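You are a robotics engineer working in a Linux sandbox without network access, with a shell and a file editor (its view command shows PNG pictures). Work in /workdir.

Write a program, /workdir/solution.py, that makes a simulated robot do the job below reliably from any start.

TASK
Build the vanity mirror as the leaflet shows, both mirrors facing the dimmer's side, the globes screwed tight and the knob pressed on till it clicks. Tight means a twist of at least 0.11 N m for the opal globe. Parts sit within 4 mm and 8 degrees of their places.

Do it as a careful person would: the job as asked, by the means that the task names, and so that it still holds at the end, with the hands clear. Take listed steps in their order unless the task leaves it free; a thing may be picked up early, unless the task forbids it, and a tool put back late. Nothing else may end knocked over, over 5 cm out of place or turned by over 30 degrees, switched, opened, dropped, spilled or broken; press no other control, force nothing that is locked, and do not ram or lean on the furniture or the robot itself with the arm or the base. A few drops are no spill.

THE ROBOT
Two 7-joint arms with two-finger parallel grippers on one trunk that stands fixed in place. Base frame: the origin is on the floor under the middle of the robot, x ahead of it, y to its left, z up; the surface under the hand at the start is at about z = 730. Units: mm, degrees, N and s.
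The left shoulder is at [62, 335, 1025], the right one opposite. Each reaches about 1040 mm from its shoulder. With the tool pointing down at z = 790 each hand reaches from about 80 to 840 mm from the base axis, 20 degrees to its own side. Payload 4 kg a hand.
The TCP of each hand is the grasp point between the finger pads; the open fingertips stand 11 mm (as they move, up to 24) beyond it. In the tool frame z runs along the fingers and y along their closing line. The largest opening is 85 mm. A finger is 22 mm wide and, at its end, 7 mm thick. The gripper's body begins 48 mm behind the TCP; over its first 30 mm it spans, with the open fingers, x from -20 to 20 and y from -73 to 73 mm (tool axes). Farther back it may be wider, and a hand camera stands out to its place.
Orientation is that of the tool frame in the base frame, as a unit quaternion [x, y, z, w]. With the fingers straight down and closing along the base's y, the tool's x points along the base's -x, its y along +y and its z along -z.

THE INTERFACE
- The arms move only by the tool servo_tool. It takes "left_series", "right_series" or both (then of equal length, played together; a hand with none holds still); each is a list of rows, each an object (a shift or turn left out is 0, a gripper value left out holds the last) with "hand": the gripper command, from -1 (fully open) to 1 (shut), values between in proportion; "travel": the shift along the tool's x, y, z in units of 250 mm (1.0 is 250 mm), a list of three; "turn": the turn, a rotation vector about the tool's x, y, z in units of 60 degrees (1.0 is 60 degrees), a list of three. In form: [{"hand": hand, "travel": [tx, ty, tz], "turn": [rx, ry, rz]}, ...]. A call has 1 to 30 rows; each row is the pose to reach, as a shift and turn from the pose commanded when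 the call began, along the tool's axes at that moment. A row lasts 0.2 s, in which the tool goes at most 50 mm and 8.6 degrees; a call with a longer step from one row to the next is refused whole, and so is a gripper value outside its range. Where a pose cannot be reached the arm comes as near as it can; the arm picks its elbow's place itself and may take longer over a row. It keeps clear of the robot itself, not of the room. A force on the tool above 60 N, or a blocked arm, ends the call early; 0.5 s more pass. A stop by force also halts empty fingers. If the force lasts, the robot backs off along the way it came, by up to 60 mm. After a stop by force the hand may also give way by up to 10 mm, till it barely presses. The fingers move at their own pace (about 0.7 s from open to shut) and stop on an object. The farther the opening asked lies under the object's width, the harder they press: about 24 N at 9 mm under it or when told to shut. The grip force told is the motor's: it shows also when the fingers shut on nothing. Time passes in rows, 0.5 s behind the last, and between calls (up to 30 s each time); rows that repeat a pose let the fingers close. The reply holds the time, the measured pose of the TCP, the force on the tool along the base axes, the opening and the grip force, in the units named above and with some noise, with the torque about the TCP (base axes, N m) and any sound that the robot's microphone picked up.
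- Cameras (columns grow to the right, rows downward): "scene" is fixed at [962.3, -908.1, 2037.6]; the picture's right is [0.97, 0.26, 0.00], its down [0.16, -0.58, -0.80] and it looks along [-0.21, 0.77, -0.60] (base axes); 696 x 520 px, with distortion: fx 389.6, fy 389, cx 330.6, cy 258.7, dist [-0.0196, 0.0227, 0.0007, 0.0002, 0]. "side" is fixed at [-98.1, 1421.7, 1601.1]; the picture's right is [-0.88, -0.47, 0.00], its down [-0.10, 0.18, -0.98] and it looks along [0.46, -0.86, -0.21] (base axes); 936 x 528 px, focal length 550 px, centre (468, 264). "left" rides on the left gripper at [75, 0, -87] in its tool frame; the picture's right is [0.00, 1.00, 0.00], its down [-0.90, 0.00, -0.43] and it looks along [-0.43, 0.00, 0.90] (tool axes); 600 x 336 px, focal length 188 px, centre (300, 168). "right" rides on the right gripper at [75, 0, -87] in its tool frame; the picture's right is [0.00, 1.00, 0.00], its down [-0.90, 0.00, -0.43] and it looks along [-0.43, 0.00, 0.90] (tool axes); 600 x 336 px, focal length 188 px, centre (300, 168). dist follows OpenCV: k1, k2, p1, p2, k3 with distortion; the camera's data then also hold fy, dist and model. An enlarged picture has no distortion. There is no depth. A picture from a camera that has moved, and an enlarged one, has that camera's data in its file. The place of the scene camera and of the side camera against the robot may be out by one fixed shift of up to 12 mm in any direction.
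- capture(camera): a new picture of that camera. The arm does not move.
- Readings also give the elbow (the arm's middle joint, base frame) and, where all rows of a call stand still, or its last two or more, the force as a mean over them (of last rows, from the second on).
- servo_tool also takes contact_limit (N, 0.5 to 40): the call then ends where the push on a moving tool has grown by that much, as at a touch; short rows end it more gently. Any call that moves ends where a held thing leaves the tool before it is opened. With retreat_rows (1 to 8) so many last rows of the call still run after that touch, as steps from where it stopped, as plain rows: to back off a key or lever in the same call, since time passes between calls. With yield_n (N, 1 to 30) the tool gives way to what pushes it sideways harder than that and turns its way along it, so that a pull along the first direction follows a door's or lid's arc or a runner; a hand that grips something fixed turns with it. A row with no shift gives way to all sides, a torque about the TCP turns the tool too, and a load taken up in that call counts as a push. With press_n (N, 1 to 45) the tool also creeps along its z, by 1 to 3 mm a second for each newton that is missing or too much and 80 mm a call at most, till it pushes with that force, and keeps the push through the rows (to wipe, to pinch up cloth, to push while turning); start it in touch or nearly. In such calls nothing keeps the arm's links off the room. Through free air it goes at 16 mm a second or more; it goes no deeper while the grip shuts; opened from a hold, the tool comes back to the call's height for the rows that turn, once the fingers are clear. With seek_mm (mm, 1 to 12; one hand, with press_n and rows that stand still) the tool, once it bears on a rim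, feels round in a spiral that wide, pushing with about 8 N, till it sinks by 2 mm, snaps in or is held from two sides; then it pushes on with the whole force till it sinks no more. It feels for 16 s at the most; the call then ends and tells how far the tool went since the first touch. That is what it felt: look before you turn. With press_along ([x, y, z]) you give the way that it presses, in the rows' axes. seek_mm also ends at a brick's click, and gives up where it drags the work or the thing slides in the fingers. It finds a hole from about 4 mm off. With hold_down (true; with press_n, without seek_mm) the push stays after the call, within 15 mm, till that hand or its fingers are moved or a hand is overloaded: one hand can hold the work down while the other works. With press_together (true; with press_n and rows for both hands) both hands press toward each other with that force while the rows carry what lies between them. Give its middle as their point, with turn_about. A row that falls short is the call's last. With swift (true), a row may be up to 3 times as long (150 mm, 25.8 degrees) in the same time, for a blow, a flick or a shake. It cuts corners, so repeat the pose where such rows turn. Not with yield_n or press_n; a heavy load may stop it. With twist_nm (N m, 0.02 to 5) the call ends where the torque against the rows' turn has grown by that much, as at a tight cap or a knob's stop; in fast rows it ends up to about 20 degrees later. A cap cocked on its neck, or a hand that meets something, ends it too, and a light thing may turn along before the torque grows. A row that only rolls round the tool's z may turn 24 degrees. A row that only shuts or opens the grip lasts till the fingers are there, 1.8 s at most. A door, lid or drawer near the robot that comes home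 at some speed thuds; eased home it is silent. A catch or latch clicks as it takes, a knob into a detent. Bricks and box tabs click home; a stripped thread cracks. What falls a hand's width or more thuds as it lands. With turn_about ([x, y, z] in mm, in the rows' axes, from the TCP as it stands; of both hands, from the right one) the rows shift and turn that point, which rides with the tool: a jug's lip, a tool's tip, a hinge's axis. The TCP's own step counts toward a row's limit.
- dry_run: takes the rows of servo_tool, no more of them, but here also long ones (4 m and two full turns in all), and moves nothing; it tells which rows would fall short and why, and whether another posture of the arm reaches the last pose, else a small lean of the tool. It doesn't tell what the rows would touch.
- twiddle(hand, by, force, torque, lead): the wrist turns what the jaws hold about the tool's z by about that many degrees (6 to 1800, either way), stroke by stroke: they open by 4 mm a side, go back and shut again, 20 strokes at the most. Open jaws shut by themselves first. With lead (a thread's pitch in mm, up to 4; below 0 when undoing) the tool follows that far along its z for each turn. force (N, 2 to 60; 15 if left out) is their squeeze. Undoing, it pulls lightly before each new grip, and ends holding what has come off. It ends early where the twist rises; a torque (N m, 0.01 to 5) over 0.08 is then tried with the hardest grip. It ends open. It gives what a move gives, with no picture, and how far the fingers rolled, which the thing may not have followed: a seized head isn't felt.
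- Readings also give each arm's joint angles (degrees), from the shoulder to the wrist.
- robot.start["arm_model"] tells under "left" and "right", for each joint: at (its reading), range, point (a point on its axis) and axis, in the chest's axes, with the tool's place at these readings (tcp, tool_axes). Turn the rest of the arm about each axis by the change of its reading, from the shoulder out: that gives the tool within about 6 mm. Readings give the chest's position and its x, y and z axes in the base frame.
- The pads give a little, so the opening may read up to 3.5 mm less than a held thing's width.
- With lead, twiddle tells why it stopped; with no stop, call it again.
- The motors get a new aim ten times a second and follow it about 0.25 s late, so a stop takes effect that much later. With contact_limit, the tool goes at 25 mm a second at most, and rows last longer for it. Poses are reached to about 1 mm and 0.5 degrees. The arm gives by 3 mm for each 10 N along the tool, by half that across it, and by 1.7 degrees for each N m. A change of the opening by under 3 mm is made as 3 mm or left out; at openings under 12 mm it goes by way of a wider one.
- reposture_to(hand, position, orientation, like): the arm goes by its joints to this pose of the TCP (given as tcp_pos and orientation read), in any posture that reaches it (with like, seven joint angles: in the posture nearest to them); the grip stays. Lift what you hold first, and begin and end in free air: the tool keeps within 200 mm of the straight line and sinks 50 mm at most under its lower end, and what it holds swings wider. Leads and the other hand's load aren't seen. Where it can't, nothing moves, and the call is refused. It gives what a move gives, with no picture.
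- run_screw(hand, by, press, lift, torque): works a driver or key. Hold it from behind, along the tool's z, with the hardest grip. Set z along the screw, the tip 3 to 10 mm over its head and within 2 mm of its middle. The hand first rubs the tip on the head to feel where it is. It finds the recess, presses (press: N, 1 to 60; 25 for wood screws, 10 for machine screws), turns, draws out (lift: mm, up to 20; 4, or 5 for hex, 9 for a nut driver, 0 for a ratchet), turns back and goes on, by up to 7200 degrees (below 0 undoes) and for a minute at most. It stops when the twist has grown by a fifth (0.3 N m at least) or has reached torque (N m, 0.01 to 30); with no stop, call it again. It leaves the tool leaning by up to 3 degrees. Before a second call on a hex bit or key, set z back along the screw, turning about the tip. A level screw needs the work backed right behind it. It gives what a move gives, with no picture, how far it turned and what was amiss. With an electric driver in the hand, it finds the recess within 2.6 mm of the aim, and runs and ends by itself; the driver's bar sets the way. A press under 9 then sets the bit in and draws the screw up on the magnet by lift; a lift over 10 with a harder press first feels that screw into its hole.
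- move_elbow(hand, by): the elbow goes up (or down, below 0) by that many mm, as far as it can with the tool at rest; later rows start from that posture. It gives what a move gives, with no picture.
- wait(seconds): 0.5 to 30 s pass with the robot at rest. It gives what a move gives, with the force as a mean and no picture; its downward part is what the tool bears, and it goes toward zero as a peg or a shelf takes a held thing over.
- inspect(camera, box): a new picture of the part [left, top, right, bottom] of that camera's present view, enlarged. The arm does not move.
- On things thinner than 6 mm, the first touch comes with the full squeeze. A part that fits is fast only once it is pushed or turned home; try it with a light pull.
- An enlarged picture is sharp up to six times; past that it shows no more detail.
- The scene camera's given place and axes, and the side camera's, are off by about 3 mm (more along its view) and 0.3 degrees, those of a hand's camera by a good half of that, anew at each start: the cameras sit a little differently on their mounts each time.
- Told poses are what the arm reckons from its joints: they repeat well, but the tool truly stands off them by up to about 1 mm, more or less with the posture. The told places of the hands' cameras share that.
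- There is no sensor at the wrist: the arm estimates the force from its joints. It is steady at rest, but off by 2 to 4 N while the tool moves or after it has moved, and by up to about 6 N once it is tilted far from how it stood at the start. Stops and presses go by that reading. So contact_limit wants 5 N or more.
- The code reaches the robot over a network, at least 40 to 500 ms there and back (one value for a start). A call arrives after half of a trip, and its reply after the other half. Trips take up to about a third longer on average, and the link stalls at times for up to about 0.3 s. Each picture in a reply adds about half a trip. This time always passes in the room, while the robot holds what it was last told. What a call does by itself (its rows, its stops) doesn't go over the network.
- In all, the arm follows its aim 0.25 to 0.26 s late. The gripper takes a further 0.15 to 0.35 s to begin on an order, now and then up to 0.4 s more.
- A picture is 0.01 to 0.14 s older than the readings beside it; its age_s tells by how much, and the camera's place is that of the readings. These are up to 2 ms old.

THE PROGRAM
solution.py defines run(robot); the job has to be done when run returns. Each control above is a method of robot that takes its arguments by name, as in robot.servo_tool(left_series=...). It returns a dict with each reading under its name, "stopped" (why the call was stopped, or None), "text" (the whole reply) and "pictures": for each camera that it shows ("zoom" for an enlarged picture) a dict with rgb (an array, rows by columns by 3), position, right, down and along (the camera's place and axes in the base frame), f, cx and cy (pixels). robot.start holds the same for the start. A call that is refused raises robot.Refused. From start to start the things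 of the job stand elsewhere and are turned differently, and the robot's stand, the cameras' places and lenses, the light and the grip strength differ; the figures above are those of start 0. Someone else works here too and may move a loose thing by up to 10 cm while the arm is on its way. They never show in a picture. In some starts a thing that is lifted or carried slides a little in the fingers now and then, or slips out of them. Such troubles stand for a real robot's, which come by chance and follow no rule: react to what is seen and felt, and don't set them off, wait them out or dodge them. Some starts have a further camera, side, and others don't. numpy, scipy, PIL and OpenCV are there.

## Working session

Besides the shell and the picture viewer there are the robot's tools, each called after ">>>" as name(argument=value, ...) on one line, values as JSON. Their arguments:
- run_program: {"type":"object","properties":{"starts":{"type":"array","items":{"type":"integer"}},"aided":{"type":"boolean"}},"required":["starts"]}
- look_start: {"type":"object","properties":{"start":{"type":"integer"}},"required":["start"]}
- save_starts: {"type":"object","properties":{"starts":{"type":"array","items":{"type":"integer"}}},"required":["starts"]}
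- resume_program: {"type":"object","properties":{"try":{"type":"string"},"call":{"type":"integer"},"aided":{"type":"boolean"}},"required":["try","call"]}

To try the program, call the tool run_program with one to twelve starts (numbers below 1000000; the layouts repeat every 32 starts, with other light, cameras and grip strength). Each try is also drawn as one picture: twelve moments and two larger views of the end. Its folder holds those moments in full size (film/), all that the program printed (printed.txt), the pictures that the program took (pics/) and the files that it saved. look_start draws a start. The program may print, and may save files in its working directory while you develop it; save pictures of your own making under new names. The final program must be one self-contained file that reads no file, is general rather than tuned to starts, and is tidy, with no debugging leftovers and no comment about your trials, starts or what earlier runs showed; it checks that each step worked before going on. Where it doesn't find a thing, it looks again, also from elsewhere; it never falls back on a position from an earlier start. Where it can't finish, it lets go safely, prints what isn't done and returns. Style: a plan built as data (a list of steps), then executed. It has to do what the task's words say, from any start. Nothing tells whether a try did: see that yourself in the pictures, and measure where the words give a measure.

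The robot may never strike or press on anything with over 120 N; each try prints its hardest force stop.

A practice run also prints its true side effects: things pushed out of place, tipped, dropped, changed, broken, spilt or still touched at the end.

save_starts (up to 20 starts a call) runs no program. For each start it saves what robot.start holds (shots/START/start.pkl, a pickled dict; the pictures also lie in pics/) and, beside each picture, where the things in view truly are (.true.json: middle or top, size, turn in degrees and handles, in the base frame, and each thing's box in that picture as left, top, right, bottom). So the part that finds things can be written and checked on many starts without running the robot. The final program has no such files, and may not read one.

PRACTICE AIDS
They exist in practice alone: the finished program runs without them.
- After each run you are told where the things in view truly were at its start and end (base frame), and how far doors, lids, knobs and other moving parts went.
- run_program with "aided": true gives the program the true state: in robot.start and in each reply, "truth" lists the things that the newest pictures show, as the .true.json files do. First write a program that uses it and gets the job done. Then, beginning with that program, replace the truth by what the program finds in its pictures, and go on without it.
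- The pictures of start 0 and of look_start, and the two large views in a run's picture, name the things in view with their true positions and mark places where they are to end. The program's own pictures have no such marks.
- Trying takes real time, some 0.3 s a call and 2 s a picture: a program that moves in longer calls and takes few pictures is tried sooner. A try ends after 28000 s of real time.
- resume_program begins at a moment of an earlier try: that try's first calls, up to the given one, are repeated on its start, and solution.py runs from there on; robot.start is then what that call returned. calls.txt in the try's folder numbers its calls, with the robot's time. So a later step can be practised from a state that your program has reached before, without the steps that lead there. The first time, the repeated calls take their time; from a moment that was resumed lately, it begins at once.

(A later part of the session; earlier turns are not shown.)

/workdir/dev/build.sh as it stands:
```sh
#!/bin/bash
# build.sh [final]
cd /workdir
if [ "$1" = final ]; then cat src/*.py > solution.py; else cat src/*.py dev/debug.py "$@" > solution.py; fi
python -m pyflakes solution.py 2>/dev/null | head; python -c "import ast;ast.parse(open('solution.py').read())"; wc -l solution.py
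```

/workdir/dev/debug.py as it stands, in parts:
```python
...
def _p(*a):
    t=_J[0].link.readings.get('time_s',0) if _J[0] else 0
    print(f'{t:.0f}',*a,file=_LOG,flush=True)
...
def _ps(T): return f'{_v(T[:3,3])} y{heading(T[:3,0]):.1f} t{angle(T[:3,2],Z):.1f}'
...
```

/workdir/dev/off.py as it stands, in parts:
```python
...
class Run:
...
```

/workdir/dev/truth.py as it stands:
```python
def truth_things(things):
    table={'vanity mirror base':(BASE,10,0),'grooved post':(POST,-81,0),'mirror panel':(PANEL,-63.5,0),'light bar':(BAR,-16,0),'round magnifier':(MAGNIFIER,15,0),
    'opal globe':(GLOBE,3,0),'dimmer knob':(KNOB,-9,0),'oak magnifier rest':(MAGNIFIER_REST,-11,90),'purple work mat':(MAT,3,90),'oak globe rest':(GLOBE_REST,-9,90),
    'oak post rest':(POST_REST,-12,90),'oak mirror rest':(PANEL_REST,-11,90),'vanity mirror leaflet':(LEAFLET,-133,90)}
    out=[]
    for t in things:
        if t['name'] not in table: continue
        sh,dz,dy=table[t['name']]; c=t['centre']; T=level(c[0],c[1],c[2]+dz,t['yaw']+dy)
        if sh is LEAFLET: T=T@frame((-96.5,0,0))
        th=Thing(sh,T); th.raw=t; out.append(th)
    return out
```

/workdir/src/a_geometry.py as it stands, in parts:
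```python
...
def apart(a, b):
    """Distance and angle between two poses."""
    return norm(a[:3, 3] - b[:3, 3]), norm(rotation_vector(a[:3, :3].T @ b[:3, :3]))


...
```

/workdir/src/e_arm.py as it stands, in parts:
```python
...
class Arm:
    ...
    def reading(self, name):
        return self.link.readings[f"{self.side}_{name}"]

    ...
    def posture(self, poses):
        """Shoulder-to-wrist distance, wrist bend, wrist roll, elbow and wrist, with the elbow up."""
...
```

```bash
cd /workdir && tail -12 runs/014_start3/debug.txt | cut -c1-250; tail -8 runs/014_start3/calls.txt | cut -c1-250; echo; grep -n "!!\|call .* stop" runs/014_start1/debug.txt | cut -c1-230; echo;  grep -n "!!\|call .* stop\|search\|find" runs/014_start5/debug.txt | cut -c1-200 | grep -v "^[0-9]:\|^1[0-3]:"
```

```text
0 take_stock (call 0)
39 !! take_stock: Trouble no camera could be brought to the spot
39 recover (call 22)
39 take_stock (call 22)
76 !! take_stock: Trouble no camera could be brought to the spot
76 recover (call 41)
76 take_stock (call 41)
102 !! take_stock: Trouble no camera could be brought to the spot
102 recover (call 59)
52 91.2 s servo_tool
53 95.0 s servo_tool
54 95.1 s inspect
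55 98.9 s servo_tool
56 99.7 s servo_tool
57 100.5 s servo_tool
58 101.3 s servo_tool
59 102.2 s servo_tool

199:505   call 234 twiddle {'hand': 'left', 'by': 720, 'lead': 2.0, 'torque': 0.18, 'force': 15} stop: None heard: None pos [565.5, 269.3, 960.9] F [-1.0, 0.3, -0.6] w 52.1 {'fingers rolled': 720.0, 'strokes': 5}
200:546   call 235 twiddle {'hand': 'left', 'by': 720, 'lead': 2.0, 'torque': 0.18, 'force': 15} stop: the twist at the wrist rose to the torque asked for heard: None pos [567.4, 269.4, 959.9] F [-1.5, 0.0, 0.5] w 52.1 {'fingers r
240:624 !! screw_tight: Trouble the right hand did not get through: it fell short
243:625 !! screw_tight: Trouble the right hand did not get through: it fell short
246:626 !! screw_tight: Trouble the right hand did not get through: it fell short

16:109     find leaflet [('795.0,140.1,730.6 y-0.1 t0.0', 'T 1.5,2.0,0.1 y-90 t0')]
58:194   call 88 servo_tool {'contact_limit': 6.0} stop: stopped in row 4 (left hand): the force on the tool changed by as much as w heard: None pos [538.9, 242.8, 912.7] F [-1.8, 0.4, 0.6] w 20.0 {}
115:260 !! check_seat: Trouble the post is not seen at its place
116:260 !! build_in: Trouble the post is not seen at its place
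128:269 !! check_seat: Trouble the post is not seen at its place
139:286 !! sight: Trouble the base is no longer where it was
140:286 !! put_down: Trouble the base is no longer where it was
141:286 !! build_in: Trouble the base is no longer where it was
168:323 search (call 194) base
169:331     find base [('660.6,170.5,765.3 y158.1 t0.0', 'T -0.4,0.5,-0.2 y-22 t0')]
203:382 !! check_seat: Trouble the post is not seen at its place
204:382 !! build_in: Trouble the post is not seen at its place
```

```bash
cd /workdir && sed -n '4,16p;86,204p' runs/014_start5/debug.txt | cut -c1-140 | grep -v "sight\|best#.*+5 v.*+3"; export PYTHONPATH=$PYTHONPATH:/workdir/dev; cat > /tmp/t3.py <<'EOF'
from off import *
R=Run('014_start5'); last=None
for k,v in enumerate(R.V):
    s=[(t['name'][-6:],t['centre'],t['yaw']) for t in v.truth if t['name'] in('vanity mirror base','vanity mirror leaflet')]
    if s!=last: print(k,R.raw[k]['n'],s)
    last=s
EOF
python /tmp/t3.py | awk 'NR<4 || /6[3-9][0-9].0, 1[67]/ || /leaflet/' | cut -c1-150 | head -20
```

```text
49     find light bar [('756.4,-209.3,735.2 y123.1 t0.4', 'T -0.5,0.8,-0.8 y-57 t0')]
49     find post [('510.8,393.3,741.2 y-0.2 t0.8', 'T -0.2,-1.9,0.2 y-90 t0'), ('508.9,324.4,741.0 y-2.6 t1.1', 'T 0.4,-1.3,0.0 y180 t0')]
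49     find mirror panel [('664.3,408.7,741.7 y89.9 t0.6', 'T -0.2,-1.6,1.1 y-90 t0')]
49     find post rest [('509.4,358.5,736.2 y-0.1 t0.0', 'T -0.6,-1.5,0.7 y-90 t0')]
49     find globe rest [('620.8,-158.9,734.5 y-0.1 t0.0', '')]
49     find magnifier rest [('510.7,-188.8,735.9 y0.1 t0.0', '')]
49     find globe [('722.9,27.9,754.3 y72.7 t69.6', 'T -3.5,0.7,1.5 y-110 t71'), ('479.0,32.2,754.3 y-98.2 t69.3', 'T -0.8,0.6,1.4 y80 t71')
49     find magnifier [('414.8,0.9,789.2 y158.1 t0.1', 'T 0.8,0.9,3.2 y-22 t0')]
49     find knob [('718.8,-46.1,734.5 y0.2 t1.1', 'T -0.3,0.7,-1.5 y36 t0')]
49 !! take_stock: Trouble not found: leaflet
49 recover (call 24)
49 take_stock (call 24)
109     find leaflet [('795.0,140.1,730.6 y-0.1 t0.0', 'T 1.5,2.0,0.1 y-90 t0')]
220     best#178+8 v52+2 post s688 e0.85 m0.86 q0.76 509.8,324.3,740.8 y-179.5 t0.0 mv 1.3/179.9 T -0.2,-0.7,-0.2 y-180 t0
220   plan post [510. 324. 822.] cost 15.3 cpu 0.0 left direct lean 15 tilt 15
220 pick_up (call 117) post 
228     fit#186 v54+1 post s136 e0.83 m0.89 q0.75 509.4,324.5,740.8 y-179.8 t0.1 mv 0.4/0.3 T -0.5,-0.5,-0.2 y-180 t0
232     fit#187 v55+1 post s192 e0.82 m0.82 q0.76 509.4,324.7,740.8 y-179.8 t0.1 mv 0.2/0.0 T -0.5,-0.4,-0.2 y-180 t0
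236 put_down (call 125) left 
239     best#193+29 v56+3 post s833 e0.73 m0.87 q0.57 721.2,167.0,799.7 y159.6 t0.3 mv 0.7/0.3 T -0.9,-0.4,-0.3 y159 t0
239     fit#222 v56+3 post s822 e0.82 m0.88 q0.63 721.3,167.1,800.3 y159.6 t0.3 mv 0.6/0.0 T -0.8,-0.4,0.3 y159 t0
239     fit#222 v56+3 base s981 e0.89 m0.94 q0.83 620.2,180.9,765.6 y-20.6 t0.1 mv 0.4/0.1 T -0.8,-0.1,0.1 y-21 t0
246     fit#228 v59+3 post s803 e0.84 m0.89 q0.65 722.4,167.6,772.5 y159.6 t0.3 mv 0.8/0.1 T -0.8,0.2,-0.5 y160 t0
246     fit#228 v59+3 base s996 e0.87 m0.94 q0.76 620.3,180.9,765.7 y-20.6 t0.0 mv 0.4/0.0 T -0.7,-0.1,0.2 y-21 t0
246 lower (call 134) left  
250     fit#234 v62+3 post s729 e0.81 m0.90 q0.63 722.0,166.9,760.8 y159.5 t0.1 mv 1.6/0.2 T -1.2,-0.1,-1.2 y160 t0
250     fit#234 v62+3 base s972 e0.83 m0.88 q0.72 620.5,181.2,765.9 y-20.7 t0.1 mv 0.3/0.1 T -0.5,0.2,0.4 y-21 t0
254     fit#240 v65+3 post s636 e0.82 m0.87 q0.66 722.2,166.9,742.8 y159.5 t0.2 mv 1.9/0.2 T -1.1,0.8,-1.2 y160 t0
254     fit#240 v65+3 base s956 e0.82 m0.69 q0.70 620.3,181.1,765.8 y-20.7 t0.0 mv 0.3/0.1 T -0.7,0.1,0.3 y-21 t0
254 let_go (call 143) left
260 check_seat (call 145) post 
260     best#241+4 v68+2 post s537 e0.76 m0.76 q0.70 722.4,168.4,744.0 y151.5 t0.7 mv 2.1/7.9 T -1.1,1.5,0.0 y160 t0
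260     fit#245 v68+2 post s538 e0.74 m0.81 q0.68 723.9,168.0,743.7 y150.9 t1.0 mv 1.6/0.8 T -0.2,1.2,-0.3 y160 t0
260     fit#245 v68+2 base s2226 e0.87 m0.84 q0.75 619.9,181.2,766.0 y-20.6 t0.1 mv 0.5/0.1 T -1.1,0.2,0.5 y-21 t0
260 !! check_seat: Trouble the post is not seen at its place
260 !! build_in: Trouble the post is not seen at its place
260 recover (call 147)
260 build_in (call 147) post  
260 locate_base (call 147)
260     fit#246 v70+2 base s2266 e0.87 m0.89 q0.76 620.1,181.2,766.1 y-20.6 t0.1 mv 0.2/0.1 T -1.0,0.2,0.6 y-21 t0
260 examine (call 149) post
269     best#247+12 v72+2 post s405 e0.80 m0.84 q0.71 723.0,167.1,743.6 y157.8 t0.3 mv 1.3/6.9 T -0.4,0.9,-0.4 y160 t0
269     best#259+8 v72+2 post s394 e0.72 m0.67 q0.64 722.0,167.4,736.5 y157.1 t0.0 mv 0.9/6.2 T -1.0,1.4,-7.5 y160 t0
269 check_seat (call 154) post 
269     best#267+4 v74+2 post s693 e0.81 m0.86 q0.76 722.6,165.8,744.5 y152.9 t0.3 mv 1.5/6.5 T -0.7,-0.1,0.5 y160 t0
269     fit#271 v74+2 post s685 e0.83 m0.69 q0.79 722.6,164.9,744.1 y149.0 t0.1 mv 0.9/3.9 T -0.6,-1.1,0.1 y160 t0
269     fit#271 v74+2 base s3144 e0.85 m0.89 q0.73 620.3,180.8,766.2 y-20.5 t0.1 mv 0.6/0.1 T -0.7,-0.2,0.7 y-21 t0
269 !! check_seat: Trouble the post is not seen at its place
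269   plan post [722. 165. 825.] cost 15.1 cpu 0.0 left direct lean 15 tilt 15
269 pick_up (call 156) post 
277     fit#272 v76+1 post s122 e0.61 m0.76 q0.51 722.0,166.4,744.1 y152.7 t0.1 mv 1.5/3.7 T -1.2,0.3,0.1 y160 t0
281     fit#273 v77+1 post s172 e0.75 m0.82 q0.56 722.3,166.7,744.1 y156.9 t0.2 mv 0.4/4.2 T -0.9,0.5,0.1 y160 t0
285 put_down (call 164) left 
286     best#279+29 v78+3 post s811 e0.74 m0.83 q0.59 753.9,157.1,807.2 y158.4 t14.8 mv 5.3/2.5 T -0.7,0.7,-3.5 y158 t13
286     fit#308 v78+3 post s807 e0.65 m0.85 q0.48 750.1,158.4,807.5 y158.4 t12.9 mv 4.0/1.8 T -2.1,1.0,-2.6 y158 t13
286     fit#308 v78+3 base s960 e0.14 m0.36 q0.10 620.9,182.8,765.7 y-19.4 t0.0 mv 2.1/1.1 T -31.1,8.8,-36.8 y-22 t16
286 !! put_down: Trouble the base is no longer where it was
286 !! build_in: Trouble the base is no longer where it was
286 recover (call 168)
286 set_aside (call 168) left
286 put_down (call 168) left 
293     best#314+29 v81+3 post s1083 e0.80 m0.85 q0.66 509.2,295.1,799.1 y90.1 t13.2 mv 0.6/0.2 T -0.2,0.6,-1.0 y90 t14
293     fit#343 v81+3 post s1073 e0.80 m0.86 q0.66 509.3,294.4,799.7 y90.1 t13.4 mv 1.0/0.2 T -0.1,0.1,-0.5 y90 t14
293     fit#343 v81+3 post rest s755 e0.91 m0.50 q0.78 509.3,359.8,736.0 y-0.1 t0.0 mv 0.7/0.1 T -0.7,-0.2,0.5 y-90 t0
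300     fit#349 v84+3 post s1188 e0.82 m0.85 q0.64 508.7,323.6,768.6 y89.9 t0.4 mv 0.4/0.1 T -0.4,0.1,-0.4 y90 t0
300     fit#349 v84+3 post rest s880 e0.93 m0.50 q0.79 509.3,360.2,735.7 y-0.2 t0.0 mv 0.5/0.0 T -0.7,0.2,0.2 y-90 t0
300 lower (call 177) left  
305     fit#355 v87+3 post s1088 e0.82 m0.85 q0.68 509.2,326.1,756.6 y89.9 t0.2 mv 0.3/0.1 T -0.8,0.8,-0.4 y90 t0
305     fit#355 v87+3 post rest s872 e0.93 m0.50 q0.81 509.2,360.3,735.5 y-0.2 t0.0 mv 0.2/0.0 T -0.8,0.3,0.0 y-90 t0
308     fit#361 v90+3 post s975 e0.83 m0.84 q0.71 508.8,325.7,740.5 y89.9 t0.2 mv 0.3/0.1 T -0.2,0.4,-0.5 y90 t0
308     fit#361 v90+3 post rest s841 e0.93 m0.50 q0.78 509.3,360.4,735.5 y-0.2 t0.0 mv 0.2/0.0 T -0.7,0.4,-0.0 y-90 t0
308 let_go (call 186) left
314 build_in (call 188) post  
314 locate_base (call 188)
314     fit#362 v93+2 base s2426 e0.27 m0.08 q0.19 620.8,186.2,766.0 y-22.0 t0.1 mv 3.5/2.6 T -40.2,16.2,0.5 y-22 t0
323     fit#363 v95+1 base s1405 e0.32 m0.09 q0.25 622.3,185.6,766.1 y-21.9 t0.0 mv 3.2/2.5 T -38.7,15.6,0.6 y-22 t0
323 search (call 194) base
331     find base [('660.6,170.5,765.3 y158.1 t0.0', 'T -0.4,0.5,-0.2 y-22 t0')]
331 examine (call 198) base
337     best#369+6 v98+2 base s2225 e0.93 m0.70 q0.84 660.5,170.6,765.6 y-22.0 t0.0 mv 0.3/179.9 T -0.5,0.6,0.1 y-22 t0
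337     best#375+4 v98+2 base s2225 e0.93 m0.70 q0.84 660.5,170.6,765.8 y-22.0 t0.0 mv 0.2/180.0 T -0.5,0.6,0.3 y-22 t0
337 examine (call 202) post
344     best#379+12 v100+2 post s506 e0.80 m0.85 q0.62 509.5,325.1,740.5 y90.0 t0.1 mv 0.9/0.2 T 0.4,0.1,-0.5 y90 t0
344     best#391+8 v100+2 post s506 e0.79 m0.84 q0.61 509.3,325.0,740.9 y90.2 t0.0 mv 0.6/0.3 T 0.3,0.0,-0.1 y90 t0
344   plan post [509. 325. 822.] cost 15.1 cpu 0.0 left direct lean 15 tilt 15
344 pick_up (call 206) post 
350     fit#399 v102+1 post s120 e0.80 m0.91 q0.67 509.2,324.8,740.9 y90.0 t0.0 mv 0.2/0.2 T 0.1,-0.2,-0.1 y90 t0
355     fit#400 v103+1 post s170 e0.78 m0.85 q0.64 509.2,325.3,740.9 y89.9 t0.0 mv 0.4/0.1 T 0.1,0.2,-0.1 y90 t0
359 put_down (call 214) left 
364     fit#406 v104+3 post s809 e0.85 m0.90 q0.68 760.7,153.5,799.8 y158.0 t0.4 mv 0.3/0.0 T -0.8,0.3,-0.2 y158 t0
364     fit#406 v104+3 base s1058 e0.93 m0.94 q0.88 660.3,170.6,765.7 y-21.9 t0.0 mv 0.4/0.1 T -0.7,0.6,0.2 y-22 t0
368     fit#412 v107+3 post s790 e0.85 m0.89 q0.69 761.4,152.5,774.0 y157.8 t0.4 mv 1.0/0.0 T -0.2,-0.2,-0.0 y158 t1
368     fit#412 v107+3 base s1051 e0.88 m0.92 q0.81 660.6,170.4,765.8 y-21.9 t0.0 mv 0.4/0.0 T -0.4,0.4,0.3 y-22 t0
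368 lower (call 223) left  
373     fit#418 v110+3 post s696 e0.85 m0.88 q0.69 760.5,153.5,760.4 y158.0 t0.3 mv 0.5/0.0 T -1.2,0.3,-0.6 y158 t0
373     fit#418 v110+3 base s1021 e0.89 m0.83 q0.83 660.0,170.6,765.6 y-21.9 t0.0 mv 0.8/0.0 T -1.0,0.6,0.1 y-22 t0
377     fit#424 v113+3 post s620 e0.85 m0.88 q0.71 761.1,152.9,743.7 y157.9 t0.1 mv 1.8/0.1 T -1.1,-0.0,-0.3 y158 t0
377     fit#424 v113+3 base s992 e0.88 m0.78 q0.81 660.7,170.4,765.8 y-22.0 t0.1 mv 0.8/0.1 T -0.3,0.4,0.3 y-22 t0
377 let_go (call 232) left
382 check_seat (call 234) post 
382     best#425+4 v116+2 post s533 e0.80 m0.84 q0.73 762.2,153.8,744.1 y151.1 t0.5 mv 0.8/6.8 T -0.4,0.4,0.1 y158 t0
382     fit#429 v116+2 post s532 e0.81 m0.81 q0.74 763.2,153.7,743.7 y149.2 t0.6 mv 1.0/2.0 T 0.3,0.4,-0.3 y158 t0
382     fit#429 v116+2 base s2255 e0.90 m0.90 q0.79 660.4,170.5,765.9 y-21.9 t0.1 mv 0.4/0.1 T -0.6,0.5,0.4 y-22 t0
382 !! check_seat: Trouble the post is not seen at its place
382 !! build_in: Trouble the post is not seen at its place
0 5 [('r base', [621.0, 181.0, 756.0], -21.0)]
5 16 [('r base', [621.0, 181.0, 756.0], -21.0), ('eaflet', [890.0, 138.0, 863.0], -90.0)]
6 20 [('r base', [621.0, 181.0, 756.0], -21.0)]
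78 166 [('r base', [652.0, 174.0, 793.0], -22.0), ('eaflet', [890.0, 138.0, 863.0], -90.0)]
81 170 [('r base', [661.0, 170.0, 756.0], -22.0)]
95 194 [('r base', [661.0, 170.0, 756.0], -22.0), ('eaflet', [947.0, 134.0, 863.0], -95.0)]
100 204 [('r base', [661.0, 170.0, 756.0], -22.0)]
104 216 [('r base', [661.0, 170.0, 756.0], -22.0), ('eaflet', [947.0, 134.0, 863.0], -95.0)]
```

```bash
cd /workdir && cat >> dev/debug.py <<'EOF'
_send0=Arm.send
def _send(self,poses,**o):
    j0=self.reading('joint angles'); r=_send0(self,poses,**o); d=apart(poses[-1],self.pose)
    if not r['stopped'] and 'press_n' not in o and (d[0]>5 or d[1]>3):
        _p(f'  SHORT {self.side} call {self.link.n} {d[0]:.0f}/{d[1]:.0f} goal {_ps(poses[-1])} j0 {j0} j {self.reading("joint angles")} model',[np.round(x,0) for x in self.posture(poses[-1])[:4]],'elbow',self.reading('elbow'),r['text'][:300].replace('\n',' '))
    return r
Arm.send=_send
EOF
dev/build.sh
```

```text
1899 solution.py
```

>>> run_program(starts=[3])

```text
start 3: the program ran to its end; ended at 107 s after 59 calls; force stops 0; side effects: none; picture: runs/015_start3/film.png
truly, at the start (base frame, mm): vanity mirror base middle [575.0, 36.0, 756.0], turned 164.0 degrees; grooved post middle [514.0, 328.0, 822.0], turned -90.0 degrees; grooved post middle [514.0, 258.0, 822.0], turned 180.0 degrees; mirror panel middle [669.0, 343.0, 804.0], turned -90.0 degrees; light bar middle [697.0, -353.0, 752.0], turned -80.0 degrees; round magnifier middle [497.0, -139.0, 777.0], turned 33.0 degrees; opal globe middle [441.0, -284.0, 750.0], turned 136.0 degrees; opal globe middle [571.0, -185.0, 750.0], turned -132.0 degrees; opal globe middle [749.0, -145.0, 750.0], turned -53.0 degrees; opal globe middle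 [683.0, -105.0, 750.0], turned 138.0 degrees; dimmer knob middle [421.0, -126.0, 743.0], turned -114.0 degrees; purple work mat middle [599.0, 63.0, 733.0], turned -90.0 degrees; oak magnifier rest middle [514.0, -257.0, 747.0], turned -90.0 degrees; oak post rest middle [514.0, 293.0, 748.0], turned -90.0 degrees; oak globe rest middle [624.0, -227.0, 745.0], turned -90.0 degrees; oak mirror rest middle [669.0, 343.0, 747.0], turned -90.0 degrees
truly, at the end (base frame, mm): vanity mirror base middle [575.0, 36.0, 756.0], turned 164.0 degrees; grooved post middle [514.0, 328.0, 822.0], turned -90.0 degrees; grooved post middle [514.0, 258.0, 822.0], turned 180.0 degrees; mirror panel middle [669.0, 343.0, 804.0], turned -90.0 degrees; light bar middle [697.0, -353.0, 752.0], turned -80.0 degrees; round magnifier middle [497.0, -139.0, 777.0], turned 33.0 degrees; opal globe middle [441.0, -284.0, 750.0], turned 136.0 degrees; opal globe middle [571.0, -185.0, 750.0], turned -132.0 degrees; opal globe middle [749.0, -145.0, 750.0], turned -53.0 degrees; opal globe middle [683.0, -105.0, 750.0], turned 138.0 degrees; dimmer knob middle [421.0, -126.0, 743.0], turned -114.0 degrees
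find the parts: no camera could be brought to the spot
find the parts: no camera could be brought to the spot
find the parts: no camera could be brought to the spot
real 36 cpu 1 views 18
```

```bash
cd /workdir && grep SHORT runs/015_start3/debug.txt | cut -c1-620 | head -4; sed -n 225,240p runs/014_start1/debug.txt | cut -c1-150
```

```text
37   SHORT right call 18 84/25 goal 330.0,-600.0,1100.0 y-24.9 t160.0 j0 [-141.7, -17.5, -97.2, 93.3, -31.6, 89.0, 89.5] j [-175.4, -36.3, -84.2, 86.1, -43.5, 112.9, 85.1] model [np.float64(575.0), np.float64(97.0), np.float64(-31.0), array([ 131., -440., 1425.])] elbow [312.8, -297.9, 1359.9] time_s: 37.4 left_tcp_pos: [329.7, 600.4, 1099.7] left_orientation: [0.955, 0.24, 0.012, 0.172] left_contact_force: [-0.3, 0.8, -2.4] left_wrist_torque: [-0.1, -0.01, -0.02] left_gripper_width: 85.1 left_grasp_force: 0.1 left_joint angles: [-47.4, 17.6, 14.5, 79.3, -18.7, 97.5, 33.3] left_elbow: [14
38   SHORT right call 19 83/25 goal 330.0,-600.0,1100.0 y-24.9 t160.0 j0 [-175.4, -36.3, -84.2, 86.1, -43.5, 112.9, 85.1] j [-175.6, -34.9, -86.2, 86.0, -42.5, 111.6, 83.9] model [np.float64(575.0), np.float64(97.0), np.float64(-31.0), array([ 131., -440., 1425.])] elbow [304.0, -300.0, 1365.8] time_s: 38.3 left_tcp_pos: [329.8, 600.4, 1099.6] left_orientation: [0.955, 0.24, 0.012, 0.172] left_contact_force: [-0.2, 1.2, -2.5] left_wrist_torque: [-0.17, 0.0, -0.02] left_gripper_width: 85.1 left_grasp_force: 0.0 left_joint angles: [-47.4, 17.6, 14.5, 79.2, -18.7, 97.5, 33.3] left_elbow: [143
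39   SHORT right call 20 83/25 goal 330.0,-600.0,1100.0 y-24.9 t160.0 j0 [-175.6, -34.9, -86.2, 86.0, -42.5, 111.6, 83.9] j [-175.7, -35.0, -86.2, 85.9, -42.7, 111.8, 83.5] model [np.float64(575.0), np.float64(97.0), np.float64(-31.0), array([ 131., -440., 1425.])] elbow [305.1, -300.0, 1366.0] time_s: 39.1 left_tcp_pos: [329.7, 600.4, 1099.6] left_orientation: [0.955, 0.24, 0.012, 0.172] left_contact_force: [-0.2, 1.4, -2.6] left_wrist_torque: [-0.18, 0.0, -0.02] left_gripper_width: 85.1 left_grasp_force: 0.0 left_joint angles: [-47.3, 17.6, 14.5, 79.2, -18.7, 97.5, 33.3] left_elbow: [143
40   SHORT right call 21 82/24 goal 330.0,-600.0,1100.0 y-24.9 t160.0 j0 [-175.7, -35.0, -86.2, 85.9, -42.7, 111.8, 83.5] j [-175.4, -34.5, -86.4, 86.0, -42.4, 111.1, 82.7] model [np.float64(575.0), np.float64(97.0), np.float64(-31.0), array([ 131., -440., 1425.])] elbow [302.0, -298.9, 1368.0] time_s: 39.9 left_tcp_pos: [329.8, 600.4, 1099.7] left_orientation: [0.955, 0.24, 0.012, 0.172] left_contact_force: [-0.6, 1.0, -2.1] left_wrist_torque: [-0.07, -0.06, 0.02] left_gripper_width: 85.1 left_grasp_force: 0.1 left_joint angles: [-47.3, 17.6, 14.5, 79.2, -18.7, 97.5, 33.3] left_elbow: [14
602     best#337+5 v123+3 globe s482 e0.73 m0.79 q0.56 590.0,201.9,969.0 y96.2 t0.2 mv 0.9/0.3 T 1.0,-0.1,-0.1 y-111 t1
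602     fit#342 v123+3 globe s483 e0.72 m0.80 q0.55 590.2,201.1,969.2 y96.1 t0.2 mv 0.9/0.1 T 1.2,-0.9,0.2 y-111 t1
602     fit#342 v123+3 base s4252 e0.80 m0.73 q0.69 582.4,160.9,766.3 y-69.1 t0.1 mv 0.4/0.1 T 0.4,-1.1,0.8 y-69 t0
602 lower (call 265) right  
608 sight (call 267) right 
608     best#343+5 v126+3 globe s391 e0.71 m0.69 q0.52 590.3,201.5,955.0 y96.1 t1.1 mv 0.8/1.1 T 0.4,-0.4,-0.1 y-111 t0
608     best#348+29 v126+3 globe s390 e0.72 m0.70 q0.52 590.5,201.7,954.9 y96.0 t1.4 mv 0.2/0.4 T 0.6,-0.1,-0.1 y-111 t0
608     fit#377 v126+3 globe s390 e0.70 m0.67 q0.51 590.7,200.9,955.3 y96.4 t1.7 mv 0.9/0.5 T 0.7,-0.9,0.2 y-111 t0
608     fit#377 v126+3 base s5218 e0.76 m0.69 q0.65 582.5,161.0,766.2 y-69.1 t0.2 mv 0.2/0.2 T 0.5,-1.0,0.7 y-69 t0
608 let_go (call 270) right
617 check_seat (call 272) globe 
617     best#378+1 v129+2 globe s281 e0.78 m0.63 q0.65 590.4,201.6,955.4 y95.8 t0.3 mv 0.4/0.3 T 0.4,-0.4,0.3 y-111 t0
617     fit#379 v129+2 globe s279 e0.79 m0.67 q0.66 590.4,201.5,955.5 y95.8 t0.4 mv 0.1/0.1 T 0.4,-0.5,0.4 y-111 t0
617     fit#379 v129+2 base s2632 e0.77 m0.76 q0.68 582.3,160.8,766.0 y-69.1 t0.1 mv 0.2/0.1 T 0.3,-1.2,0.5 y-69 t0
617 screw_tight (call 274) 
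624 !! screw_tight: Trouble the right hand did not get through: it fell short
```

```bash
cd /workdir && ls && wc -l src/*.py dev/* && cat src/a_geometry.py src/b_shapes.py src/c_pictures.py
```

```text
dev
pics
runs
shots
solution.py
src
start0
   118 src/a_geometry.py
   149 src/b_shapes.py
   108 src/c_pictures.py
   221 src/d_fitting.py
   191 src/e_arm.py
   153 src/f_planning.py
    48 src/g_crew.py
   146 src/h_finding.py
   180 src/i_grasping.py
   193 src/j_watch.py
   296 src/k_job.py
     5 dev/build.sh
    29 dev/collect.py
    96 dev/debug.py
    23 dev/ex1.py
    18 dev/ex2.py
    81 dev/exlib.py
    12 dev/mont.py
    60 dev/off.py
    14 dev/rect.py
    11 dev/truth.py
  2152 total
"""Builds the vanity mirror: posts, mirror panel, light bar, globes, magnifier and dimmer knob.

Parts are found by their colours in the hand cameras and measured by fitting the edges of a model.
For each part a grasp is chosen that is free and within reach both where it lies and where it goes;
the part is measured again in the fingers, set in by touch and checked by eye.
Lengths are in mm, angles in degrees and poses are 4 x 4 matrices in the base frame.
"""
import itertools
from contextlib import suppress
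from dataclasses import dataclass
from functools import cached_property

import cv2
import numpy as np
from numpy.linalg import inv, norm
from scipy.spatial import ConvexHull
from scipy.spatial.transform import Rotation

# ---------------------------------------------------------------- geometry

X, Y, Z = np.eye(3)
HAND_DOWN = np.diag([-1.0, 1.0, -1.0])


class Trouble(Exception):
    """A step did not go as expected; it may be tried anew."""


class Fatal(Exception):
    """The job cannot be finished."""


def unit(v):
    v = np.asarray(v, float)
    return v / np.maximum(norm(v, axis=-1, keepdims=True), 1e-9)


def wrap(degrees):
    return (degrees + 180.0) % 360.0 - 180.0


def angle(u, v):
    return np.degrees(np.arccos(np.clip(np.sum(unit(u) * unit(v), axis=-1), -1.0, 1.0)))


def heading(v):
    return np.degrees(np.arctan2(v[1], v[0]))


def bearing(degrees):
    return np.array([np.cos(np.radians(degrees)), np.sin(np.radians(degrees)), 0.0])


def rotation(vector):
    return cv2.Rodrigues(np.radians(np.asarray(vector, float)))[0]


def rotation_vector(matrix):
    return Rotation.from_matrix(matrix).as_rotvec(degrees=True)


def swing(u, v):
    """The shortest rotation vector that takes direction u to direction v."""
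    return unit(np.cross(u, v)) * angle(u, v)


def frame(position=(0.0, 0.0, 0.0), axes=np.eye(3)):
    pose = np.eye(4)
    pose[:3, :3], pose[:3, 3] = axes, position
    return pose


def level(x, y, z, yaw=0.0):
    return frame((x, y, z), rotation(Z * yaw))


def shifted(pose, shift):
    return frame(pose[:3, 3] + shift, pose[:3, :3])


def carried(pose, points):
    return np.asarray(points, float) @ pose[:3, :3].T + pose[:3, 3]


def local(pose, points):
    return (points - pose[:3, 3]) @ pose[:3, :3]


def apart(a, b):
    """Distance and angle between two poses."""
    return norm(a[:3, 3] - b[:3, 3]), norm(rotation_vector(a[:3, :3].T @ b[:3, :3]))


def box_distance(points, boxes):
    """Least signed distance from any of the points to any of the boxes (rows of low and high corners)."""
    if len(points) == 0:
        return np.inf
    gap = np.maximum(boxes[:, None, 0] - points, points - boxes[:, None, 1])
    deepest = gap.max(axis=2).min()
    return deepest if deepest < 0 else np.sqrt((np.maximum(gap, 0.0) ** 2).sum(axis=2).min())


def block(x, y, z):
    return np.array(list(itertools.product(x, y, z)), float)


def ring(radius, z, x=0.0, y=0.0, count=32):
    turn = np.linspace(0.0, 2 * np.pi, count, endpoint=False)
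    return np.stack([x + radius * np.cos(turn), y + radius * np.sin(turn), np.full(count, float(z))], axis=1)


def lathe(profile, x=0.0, y=0.0, count=32):
    return np.vstack([ring(radius, z, x, y, count) for radius, z in profile])


def rectangle(half_x, half_y, z, x=0.0, y=0.0):
    return np.array([(x + i * half_x, y + j * half_y, z) for i, j in ((-1, -1), (1, -1), (1, 1), (-1, 1))], float)


# ---------------------------------------------------------------- shapes of the things

class Solid:
    """A convex piece of one colour, with its faces and edges; a telling one shows which way its thing is turned."""

    def __init__(self, points, tone=None, telling=False):
        hull = ConvexHull(points)
        self.tone, self.telling = tone, telling
        self.corners = hull.points[hull.vertices]
        self.centre = self.corners.mean(axis=0)
        self.radius = norm(self.corners - self.centre, axis=1).max()
        self.planes = np.unique(hull.equations.round(5), axis=0)
        self.triangles = hull.points[hull.simplices]
        face, corner = np.nonzero(hull.neighbors > np.arange(len(hull.neighbors))[:, None])
        normals = np.stack([hull.equations[face, :3], hull.equations[hull.neighbors[face, corner], :3]], axis=1)
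        ends = np.stack([self.triangles[face, (corner + 1) % 3], self.triangles[face, (corner + 2) % 3]], axis=1)
        fold = angle(normals[:, 0], normals[:, 1])
        self.ends, self.normals, self.sharp = ends[fold > 1], normals[fold > 1], fold[fold > 1] > 50

    def edges(self, eye):
        """The edges seen from the eye, and which of them are the outline."""
        facing = np.einsum("ijk,ik->ij", self.normals, unit(eye - self.ends.mean(axis=1)))
        outline = (facing[:, 0] > 0) != (facing[:, 1] > 0)
        seen = outline | ((facing.min(axis=1) > 0.2) & self.sharp)
        return self.ends[seen], outline[seen]

    def hides(self, eye, points, skin=0.4):
        """Which of the points lie in this piece or behind it."""
        rays = eye - points
        along = np.clip(np.sum((self.centre - points) * rays, axis=1) / np.sum(rays * rays, axis=1), 0, 1)
        hidden = norm(points + along[:, None] * rays - self.centre, axis=1) < self.radius
        height = points[hidden] @ self.planes[:, :3].T + self.planes[:, 3] + skin
        rate = rays[hidden] @ self.planes[:, :3].T
        crossing = -height / np.where(np.abs(rate) < 1e-9, 1e-9, rate)
        enter = np.where(rate < -1e-9, crossing, 0.0).max(axis=1, initial=0.0)
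        leave = np.where(rate >= -1e-9, crossing, 1.0).min(axis=1, initial=1.0)
        hidden[hidden] = enter < leave
        return hidden

    def skin(self, spacing):
        """Points all over the surface, about so far apart."""
        points = [self.corners]
        for a, b, c in self.triangles:
            count = int(max(norm(b - a), norm(c - a), norm(c - b)) / spacing * 1.5) + 1
            u, v = np.mgrid[:count + 1, :count + 1].reshape(2, -1, 1) / count
            points.append((a + u * (b - a) + v * (c - a))[(u + v)[:, 0] < 1.001])
        points = np.vstack(points)
        return points[np.unique(np.round(points / spacing), axis=0, return_index=True)[1]]


class Shape:
    """Solids, the main one first, and marks: lines drawn on a face, each with the direction that it is seen from."""

    def __init__(self, name, solids, marks=(), spacing=5.0):
        self.name, self.solids, self.marks = name, solids, marks
        self.skin = np.vstack([solid.skin(spacing) for solid in solids])
        corners = np.vstack([solid.corners for solid in solids])
        self.box = np.array([corners.min(axis=0), corners.max(axis=0)])
        self.corners = block(*self.box.T)
        self.centre = self.box.mean(axis=0)
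        self.radius = norm(corners - self.centre, axis=1).max()


@dataclass(eq=False)
class Thing:
    """seat is its pose in the base's frame once it is built in; fast tells that it is screwed or pressed home."""
    shape: Shape
    pose: np.ndarray
    seat: np.ndarray = None
    fast: bool = False

    @property
    def centre(self):
        return carried(self.pose, self.shape.centre)

    def is_under(self, points):
        return np.all(np.abs(local(self.pose, points) - self.shape.centre)[..., :2] < np.ptp(self.shape.box, axis=0)[:2] / 2, axis=-1)


def closed(points):
    return np.vstack([points, points[:1]])


def upright(points, y):
    """Points of the x-y plane stood up in the x-z plane."""
    return np.stack([points[:, 0], np.full(len(points), float(y)), points[:, 1]], axis=1)


TABLE_Z, MAT_Z = 730.0, 736.0
LAMP_PLACES = (-105.0, -35.0, 35.0, 105.0)

# The base's origin is the middle of its top; the dimmer's side is -y, and so are the mirrors' faces.
BASE = Shape("base", [Solid(block((-130, 130), (-55, 55), (-30, 0)), "white"),
                      Solid(lathe([(3, 0), (3, 11)], 55, -30, 16))],
             [(closed(rectangle(half, half, 0, x, y)), Z)
              for half, x, y in ((10.5, -100, 22), (10.5, 100, 22), (4.3, -55, -30))], 7)
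# The post's groove faces +x.
POST = Shape("post", [Solid(block((-10, 10), (-10, 10), (0, 150)), "brass"),
                      Solid(lathe([(4, 150), (4, 158), (3, 160.6), (1.4, 162)], -2, 0, 16), telling=True)],
             [(np.array([(10, -3.5, 150), (4, -3.5, 150), (4, 3.5, 150), (10, 3.5, 150)], float), Z),
              (np.array([(10, -3.5, 150), (10, -3.5, 22), (10, 3.5, 22), (10, 3.5, 150)], float), X)])
PANEL = Shape("mirror panel", [Solid(block((-95, 95), (-3, 3), (0, 127)), "pink")],
              [(closed(upright(rectangle(81, 53.5, 0, 0, 63.5), -3)), -Y)], 7)
BAR = Shape("light bar", [Solid(block((-130, 130), (-17, 17), (0, 20)), "white")]
            + [Solid(lathe([(11, 20), (11, 32)], x, 0, 24), "brass") for x in LAMP_PLACES],
            [(closed(ring(7.7, 32, x, 0, 16)), Z) for x in LAMP_PLACES], 6)
GLOBE = Shape("globe", [Solid(lathe([(18 * np.sin(t), 18 * np.cos(t)) for t in np.radians(np.arange(5, 170, 10))]), "white"),
                        Solid(lathe([(12.1, -10), (9.6, -23)]), "white", telling=True),
                        Solid(lathe([(6.7, -23), (6.7, -31.5), (4.5, -34)], count=16), telling=True)])
MAGNIFIER = Shape("magnifier", [Solid(np.vstack([upright(ring(26, 0, count=40), y) for y in (-6, 6)]), "brass"),
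                                Solid(lathe([(3, -25.5), (3, -34)], count=12), "brass"),
                                Solid(lathe([(3, -33.5), (8, -36.5), (8, -40)], count=20), "brass"),
                                Solid(block((-4, 4), (-4, 4), (-56, -40)))],
                  [(closed(upright(ring(23, 0), -6)), -Y)])
KNOB = Shape("knob", [Solid(lathe([(13, 0), (13, 18)]), "brass")], [(closed(ring(3.4, 0, count=12)), -Z)])

MAT = Shape("mat", [Solid(block((-170, 170), (-450, 450), (-6, 0)), "purple")], spacing=100)
LEAFLET = Shape("leaflet", [Solid(np.array([(x, y, z) for x, z in ((0, 0), (151, 265), (155, 262), (193, 0))
                                            for y in (-210, 210)], float), "white")], spacing=12)
LEAFLET_FOOT = Shape("leaflet's foot", [Solid(np.array([(x, y, z) for x, z in ((0, 0), (30, 0), (51, 89), (66, 89))
                                                        for y in (-210, 210)], float), "white")], spacing=100)
POST_REST = Shape("post rest", [Solid(block((-30, 30), (-60, 60), (0, 25)), "oak")], spacing=7)
PANEL_REST = Shape("panel rest", [Solid(block((-20, 20), (-60, 60), (0, 22)), "oak")], spacing=7)
GLOBE_REST = Shape("globe rest", [Solid(block((-20, 20), (-130, 130), (0, 18)), "oak")],
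                   [(closed(ring(7.3, 18, 0, y, 16)), Z) for y in LAMP_PLACES])
MAGNIFIER_REST = Shape("magnifier rest", [Solid(block((-25, 25), (-30, 30), (0, 22)), "oak")],
                       [(closed(rectangle(4.8, 4.8, 22)), Z)])


def fingertip(opening):
    """How far the fingertips stand beyond the TCP; the linkage swings them forward as they close."""
    return 57.5 * np.sqrt(1 - ((opening / 2 - 5.65) / 57.5) ** 2) - 33.0


def hand_boxes(opening):
    """The +y half of the hand and wrist as boxes in the tool frame; the first two are the finger."""
    tip, pad = fingertip(opening), opening / 2
    return np.array([[(-11, pad, tip - 38), (11, pad + 7, tip)],
                     [(-11, pad + 7, tip - 45), (11, pad + 13, tip - 6)],
                     [(-20, pad, tip - 55), (20, pad + 33, tip - 37)],
                     [(-20, pad / 2, -50), (20, pad / 2 + 53, tip - 55)],
                     [(-20, 0, -100), (20, 73, -45)],
                     [(-38, 0, -150), (38, 44, -100)],
                     [(-57, 0, -126), (-30, 25, -84)],
                     [(38, 0, -128), (101, 16, -83)],
                     [(30, 0, -175), (83, 49, -146)],
                     [(-46, 0, -360), (46, 46, -150)]], float)


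# ---------------------------------------------------------------- pictures

def between(values, a, b, c=np.inf, d=np.inf):
    """1 from b to c, falling to 0 at a and at d."""
    rising = np.clip((values - a) / (b - a), 0, 1)
    return rising if c == np.inf else rising * np.clip((d - values) / (d - c), 0, 1)


def tones_of(rgb):
    """How much each pixel looks like each material."""
    hue, saturation, value = cv2.split(cv2.cvtColor(rgb, cv2.COLOR_RGB2HSV))
    warm = wrap(hue)
    gilt = saturation + 0.2 * between(warm, 30, 43) + 0.3 * between(warm, 42, 52)
    glare = 0.5 * between(rgb.min(axis=2), 0.88, 0.96)
    return {"white": between(saturation, 0.20, 0.12) * between(value, 0.45, 0.62),
            "brass": np.maximum(between(warm, 10, 18, 62, 72) * between(gilt, 0.58, 0.70) * between(value, 0.1, 0.2), glare),
            "oak": between(warm, 18, 25, 50, 60) * between(saturation, 0.10, 0.18, 0.58, 0.68) * between(value, 0.3, 0.5),
            "pink": np.maximum(between(warm, -62, -48, -8, 2) * between(saturation, 0.08, 0.16)
                               * between(value + saturation, 0.7, 0.9), glare),
            "purple": between(hue, 235, 250, 302, 315) * between(saturation, 0.10, 0.17) * between(value, 0.95, 0.85)}


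def camera_pose(picture):
    """The told pose of a picture's camera, with the columns right, down and along."""
    axes = np.array([picture[key] for key in ("right", "down", "along")]).T
    return frame(picture["position"], Rotation.from_matrix(axes).as_matrix())


class Camera:
    """A hand's camera; error is how far it truly sits off its told pose."""

    ON_TOOL = frame((75.0, 0.0, -87.0), np.array([Y, unit((-0.9026, 0, -0.4305)), unit((-0.4305, 0, 0.9026))]).T)
    PLAY = (2, 2, 3.5, 0.2, 0.2, 0.2)

    def __init__(self, link, name):
        self.link, self.name, self.error = link, name, np.eye(4)
        self.whole = link.robot.start["pictures"][name]

    def enlarged(self, tool, points, border=12.0):
        """An enlarged picture that holds the points, with the tool at that pose."""
        seen, f = local(tool @ self.ON_TOOL @ self.error, points), self.whole["f"]
        size, depth = np.array(self.whole["rgb"].shape[1::-1], float), np.maximum(seen[:, 2:], 20.0)
        pixels, border = (self.whole["cx"], self.whole["cy"]) + f * seen[:, :2] / depth, f * border / depth
        low, high = np.clip((pixels - border).min(axis=0), 0, size), np.clip((pixels + border).max(axis=0), 0, size)
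        extent = size * max(1 / 6, *((high - low) / size))
        corner = np.clip((low + high - extent) / 2, 0, size - extent)
        box = np.round([*corner, *(corner + extent)]).astype(int).tolist()
        return self.link.call("inspect", camera=self.name, box=box)["pictures"]["zoom"]


class View:
    """A picture, and the boxes (with their poses) round the parts of the robot that may be in its way."""

    def __init__(self, picture, source, robot):
        self.source, self.robot, self.told = source, robot, camera_pose(picture)
        self.rgb, self.f, self.middle = picture["rgb"], picture["f"], np.array([picture["cx"], picture["cy"]]) - 0.5

    @property
    def camera(self):
        return self.told @ self.source.error

    @cached_property
    def smooth(self):
        return cv2.GaussianBlur(self.rgb.astype(np.float32) / 255, (0, 0), 0.9)

    @cached_property
    def lab(self):
        return cv2.cvtColor(self.smooth, cv2.COLOR_RGB2Lab)

    @cached_property
    def tones(self):
        return {name: tone.astype(np.float32) for name, tone in tones_of(self.smooth).items()}

    @cached_property
    def screens(self):
        return [(pose, Solid(corners)) for pose, boxes in self.robot for corners in boxes
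                if self.holds(self.project(carried(pose, corners))[0], -600).any()]

    def project(self, points, camera=None):
        seen = local(self.camera if camera is None else camera, points)
        depth = np.maximum(seen[..., 2:], 1.0)
        return self.middle + self.f * seen[..., :2] / depth, depth[..., 0]

    def holds(self, pixels, border=3):
        return np.all((pixels >= border) & (pixels <= np.array(self.rgb.shape[1::-1]) - 1 - border), axis=-1)

    def shows(self, thing):
        """Whether some of the thing may be in the picture."""
        pixel, depth = self.project(thing.centre)
        return self.holds(pixel, -2 * self.f * thing.shape.radius / max(depth - thing.shape.radius, 1.0))

    def cover(self, placed_solids, grow=0.0):
        """The pixels that the (pose, solid) pairs cover, grown by some mm."""
        mask = np.zeros(self.rgb.shape[:2], np.uint8)
        for pose, solid in placed_solids:
            pixels, depth = self.project(carried(pose, solid.corners))
            if depth.min() > 5:
                outline = cv2.convexHull(np.round(pixels).astype(np.int32))
                cv2.fillConvexPoly(mask, outline, 1)
                cv2.polylines(mask, [outline], True, 1, int(np.clip(2 * grow * self.f / np.median(depth), 1, 40)))
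        return mask.astype(bool)


def sampled(image, pixels):
    """The image's values at an n x m array of pixel positions."""
    return cv2.remap(image, pixels.astype(np.float32), None, cv2.INTER_LINEAR, borderMode=cv2.BORDER_REPLICATE)
```

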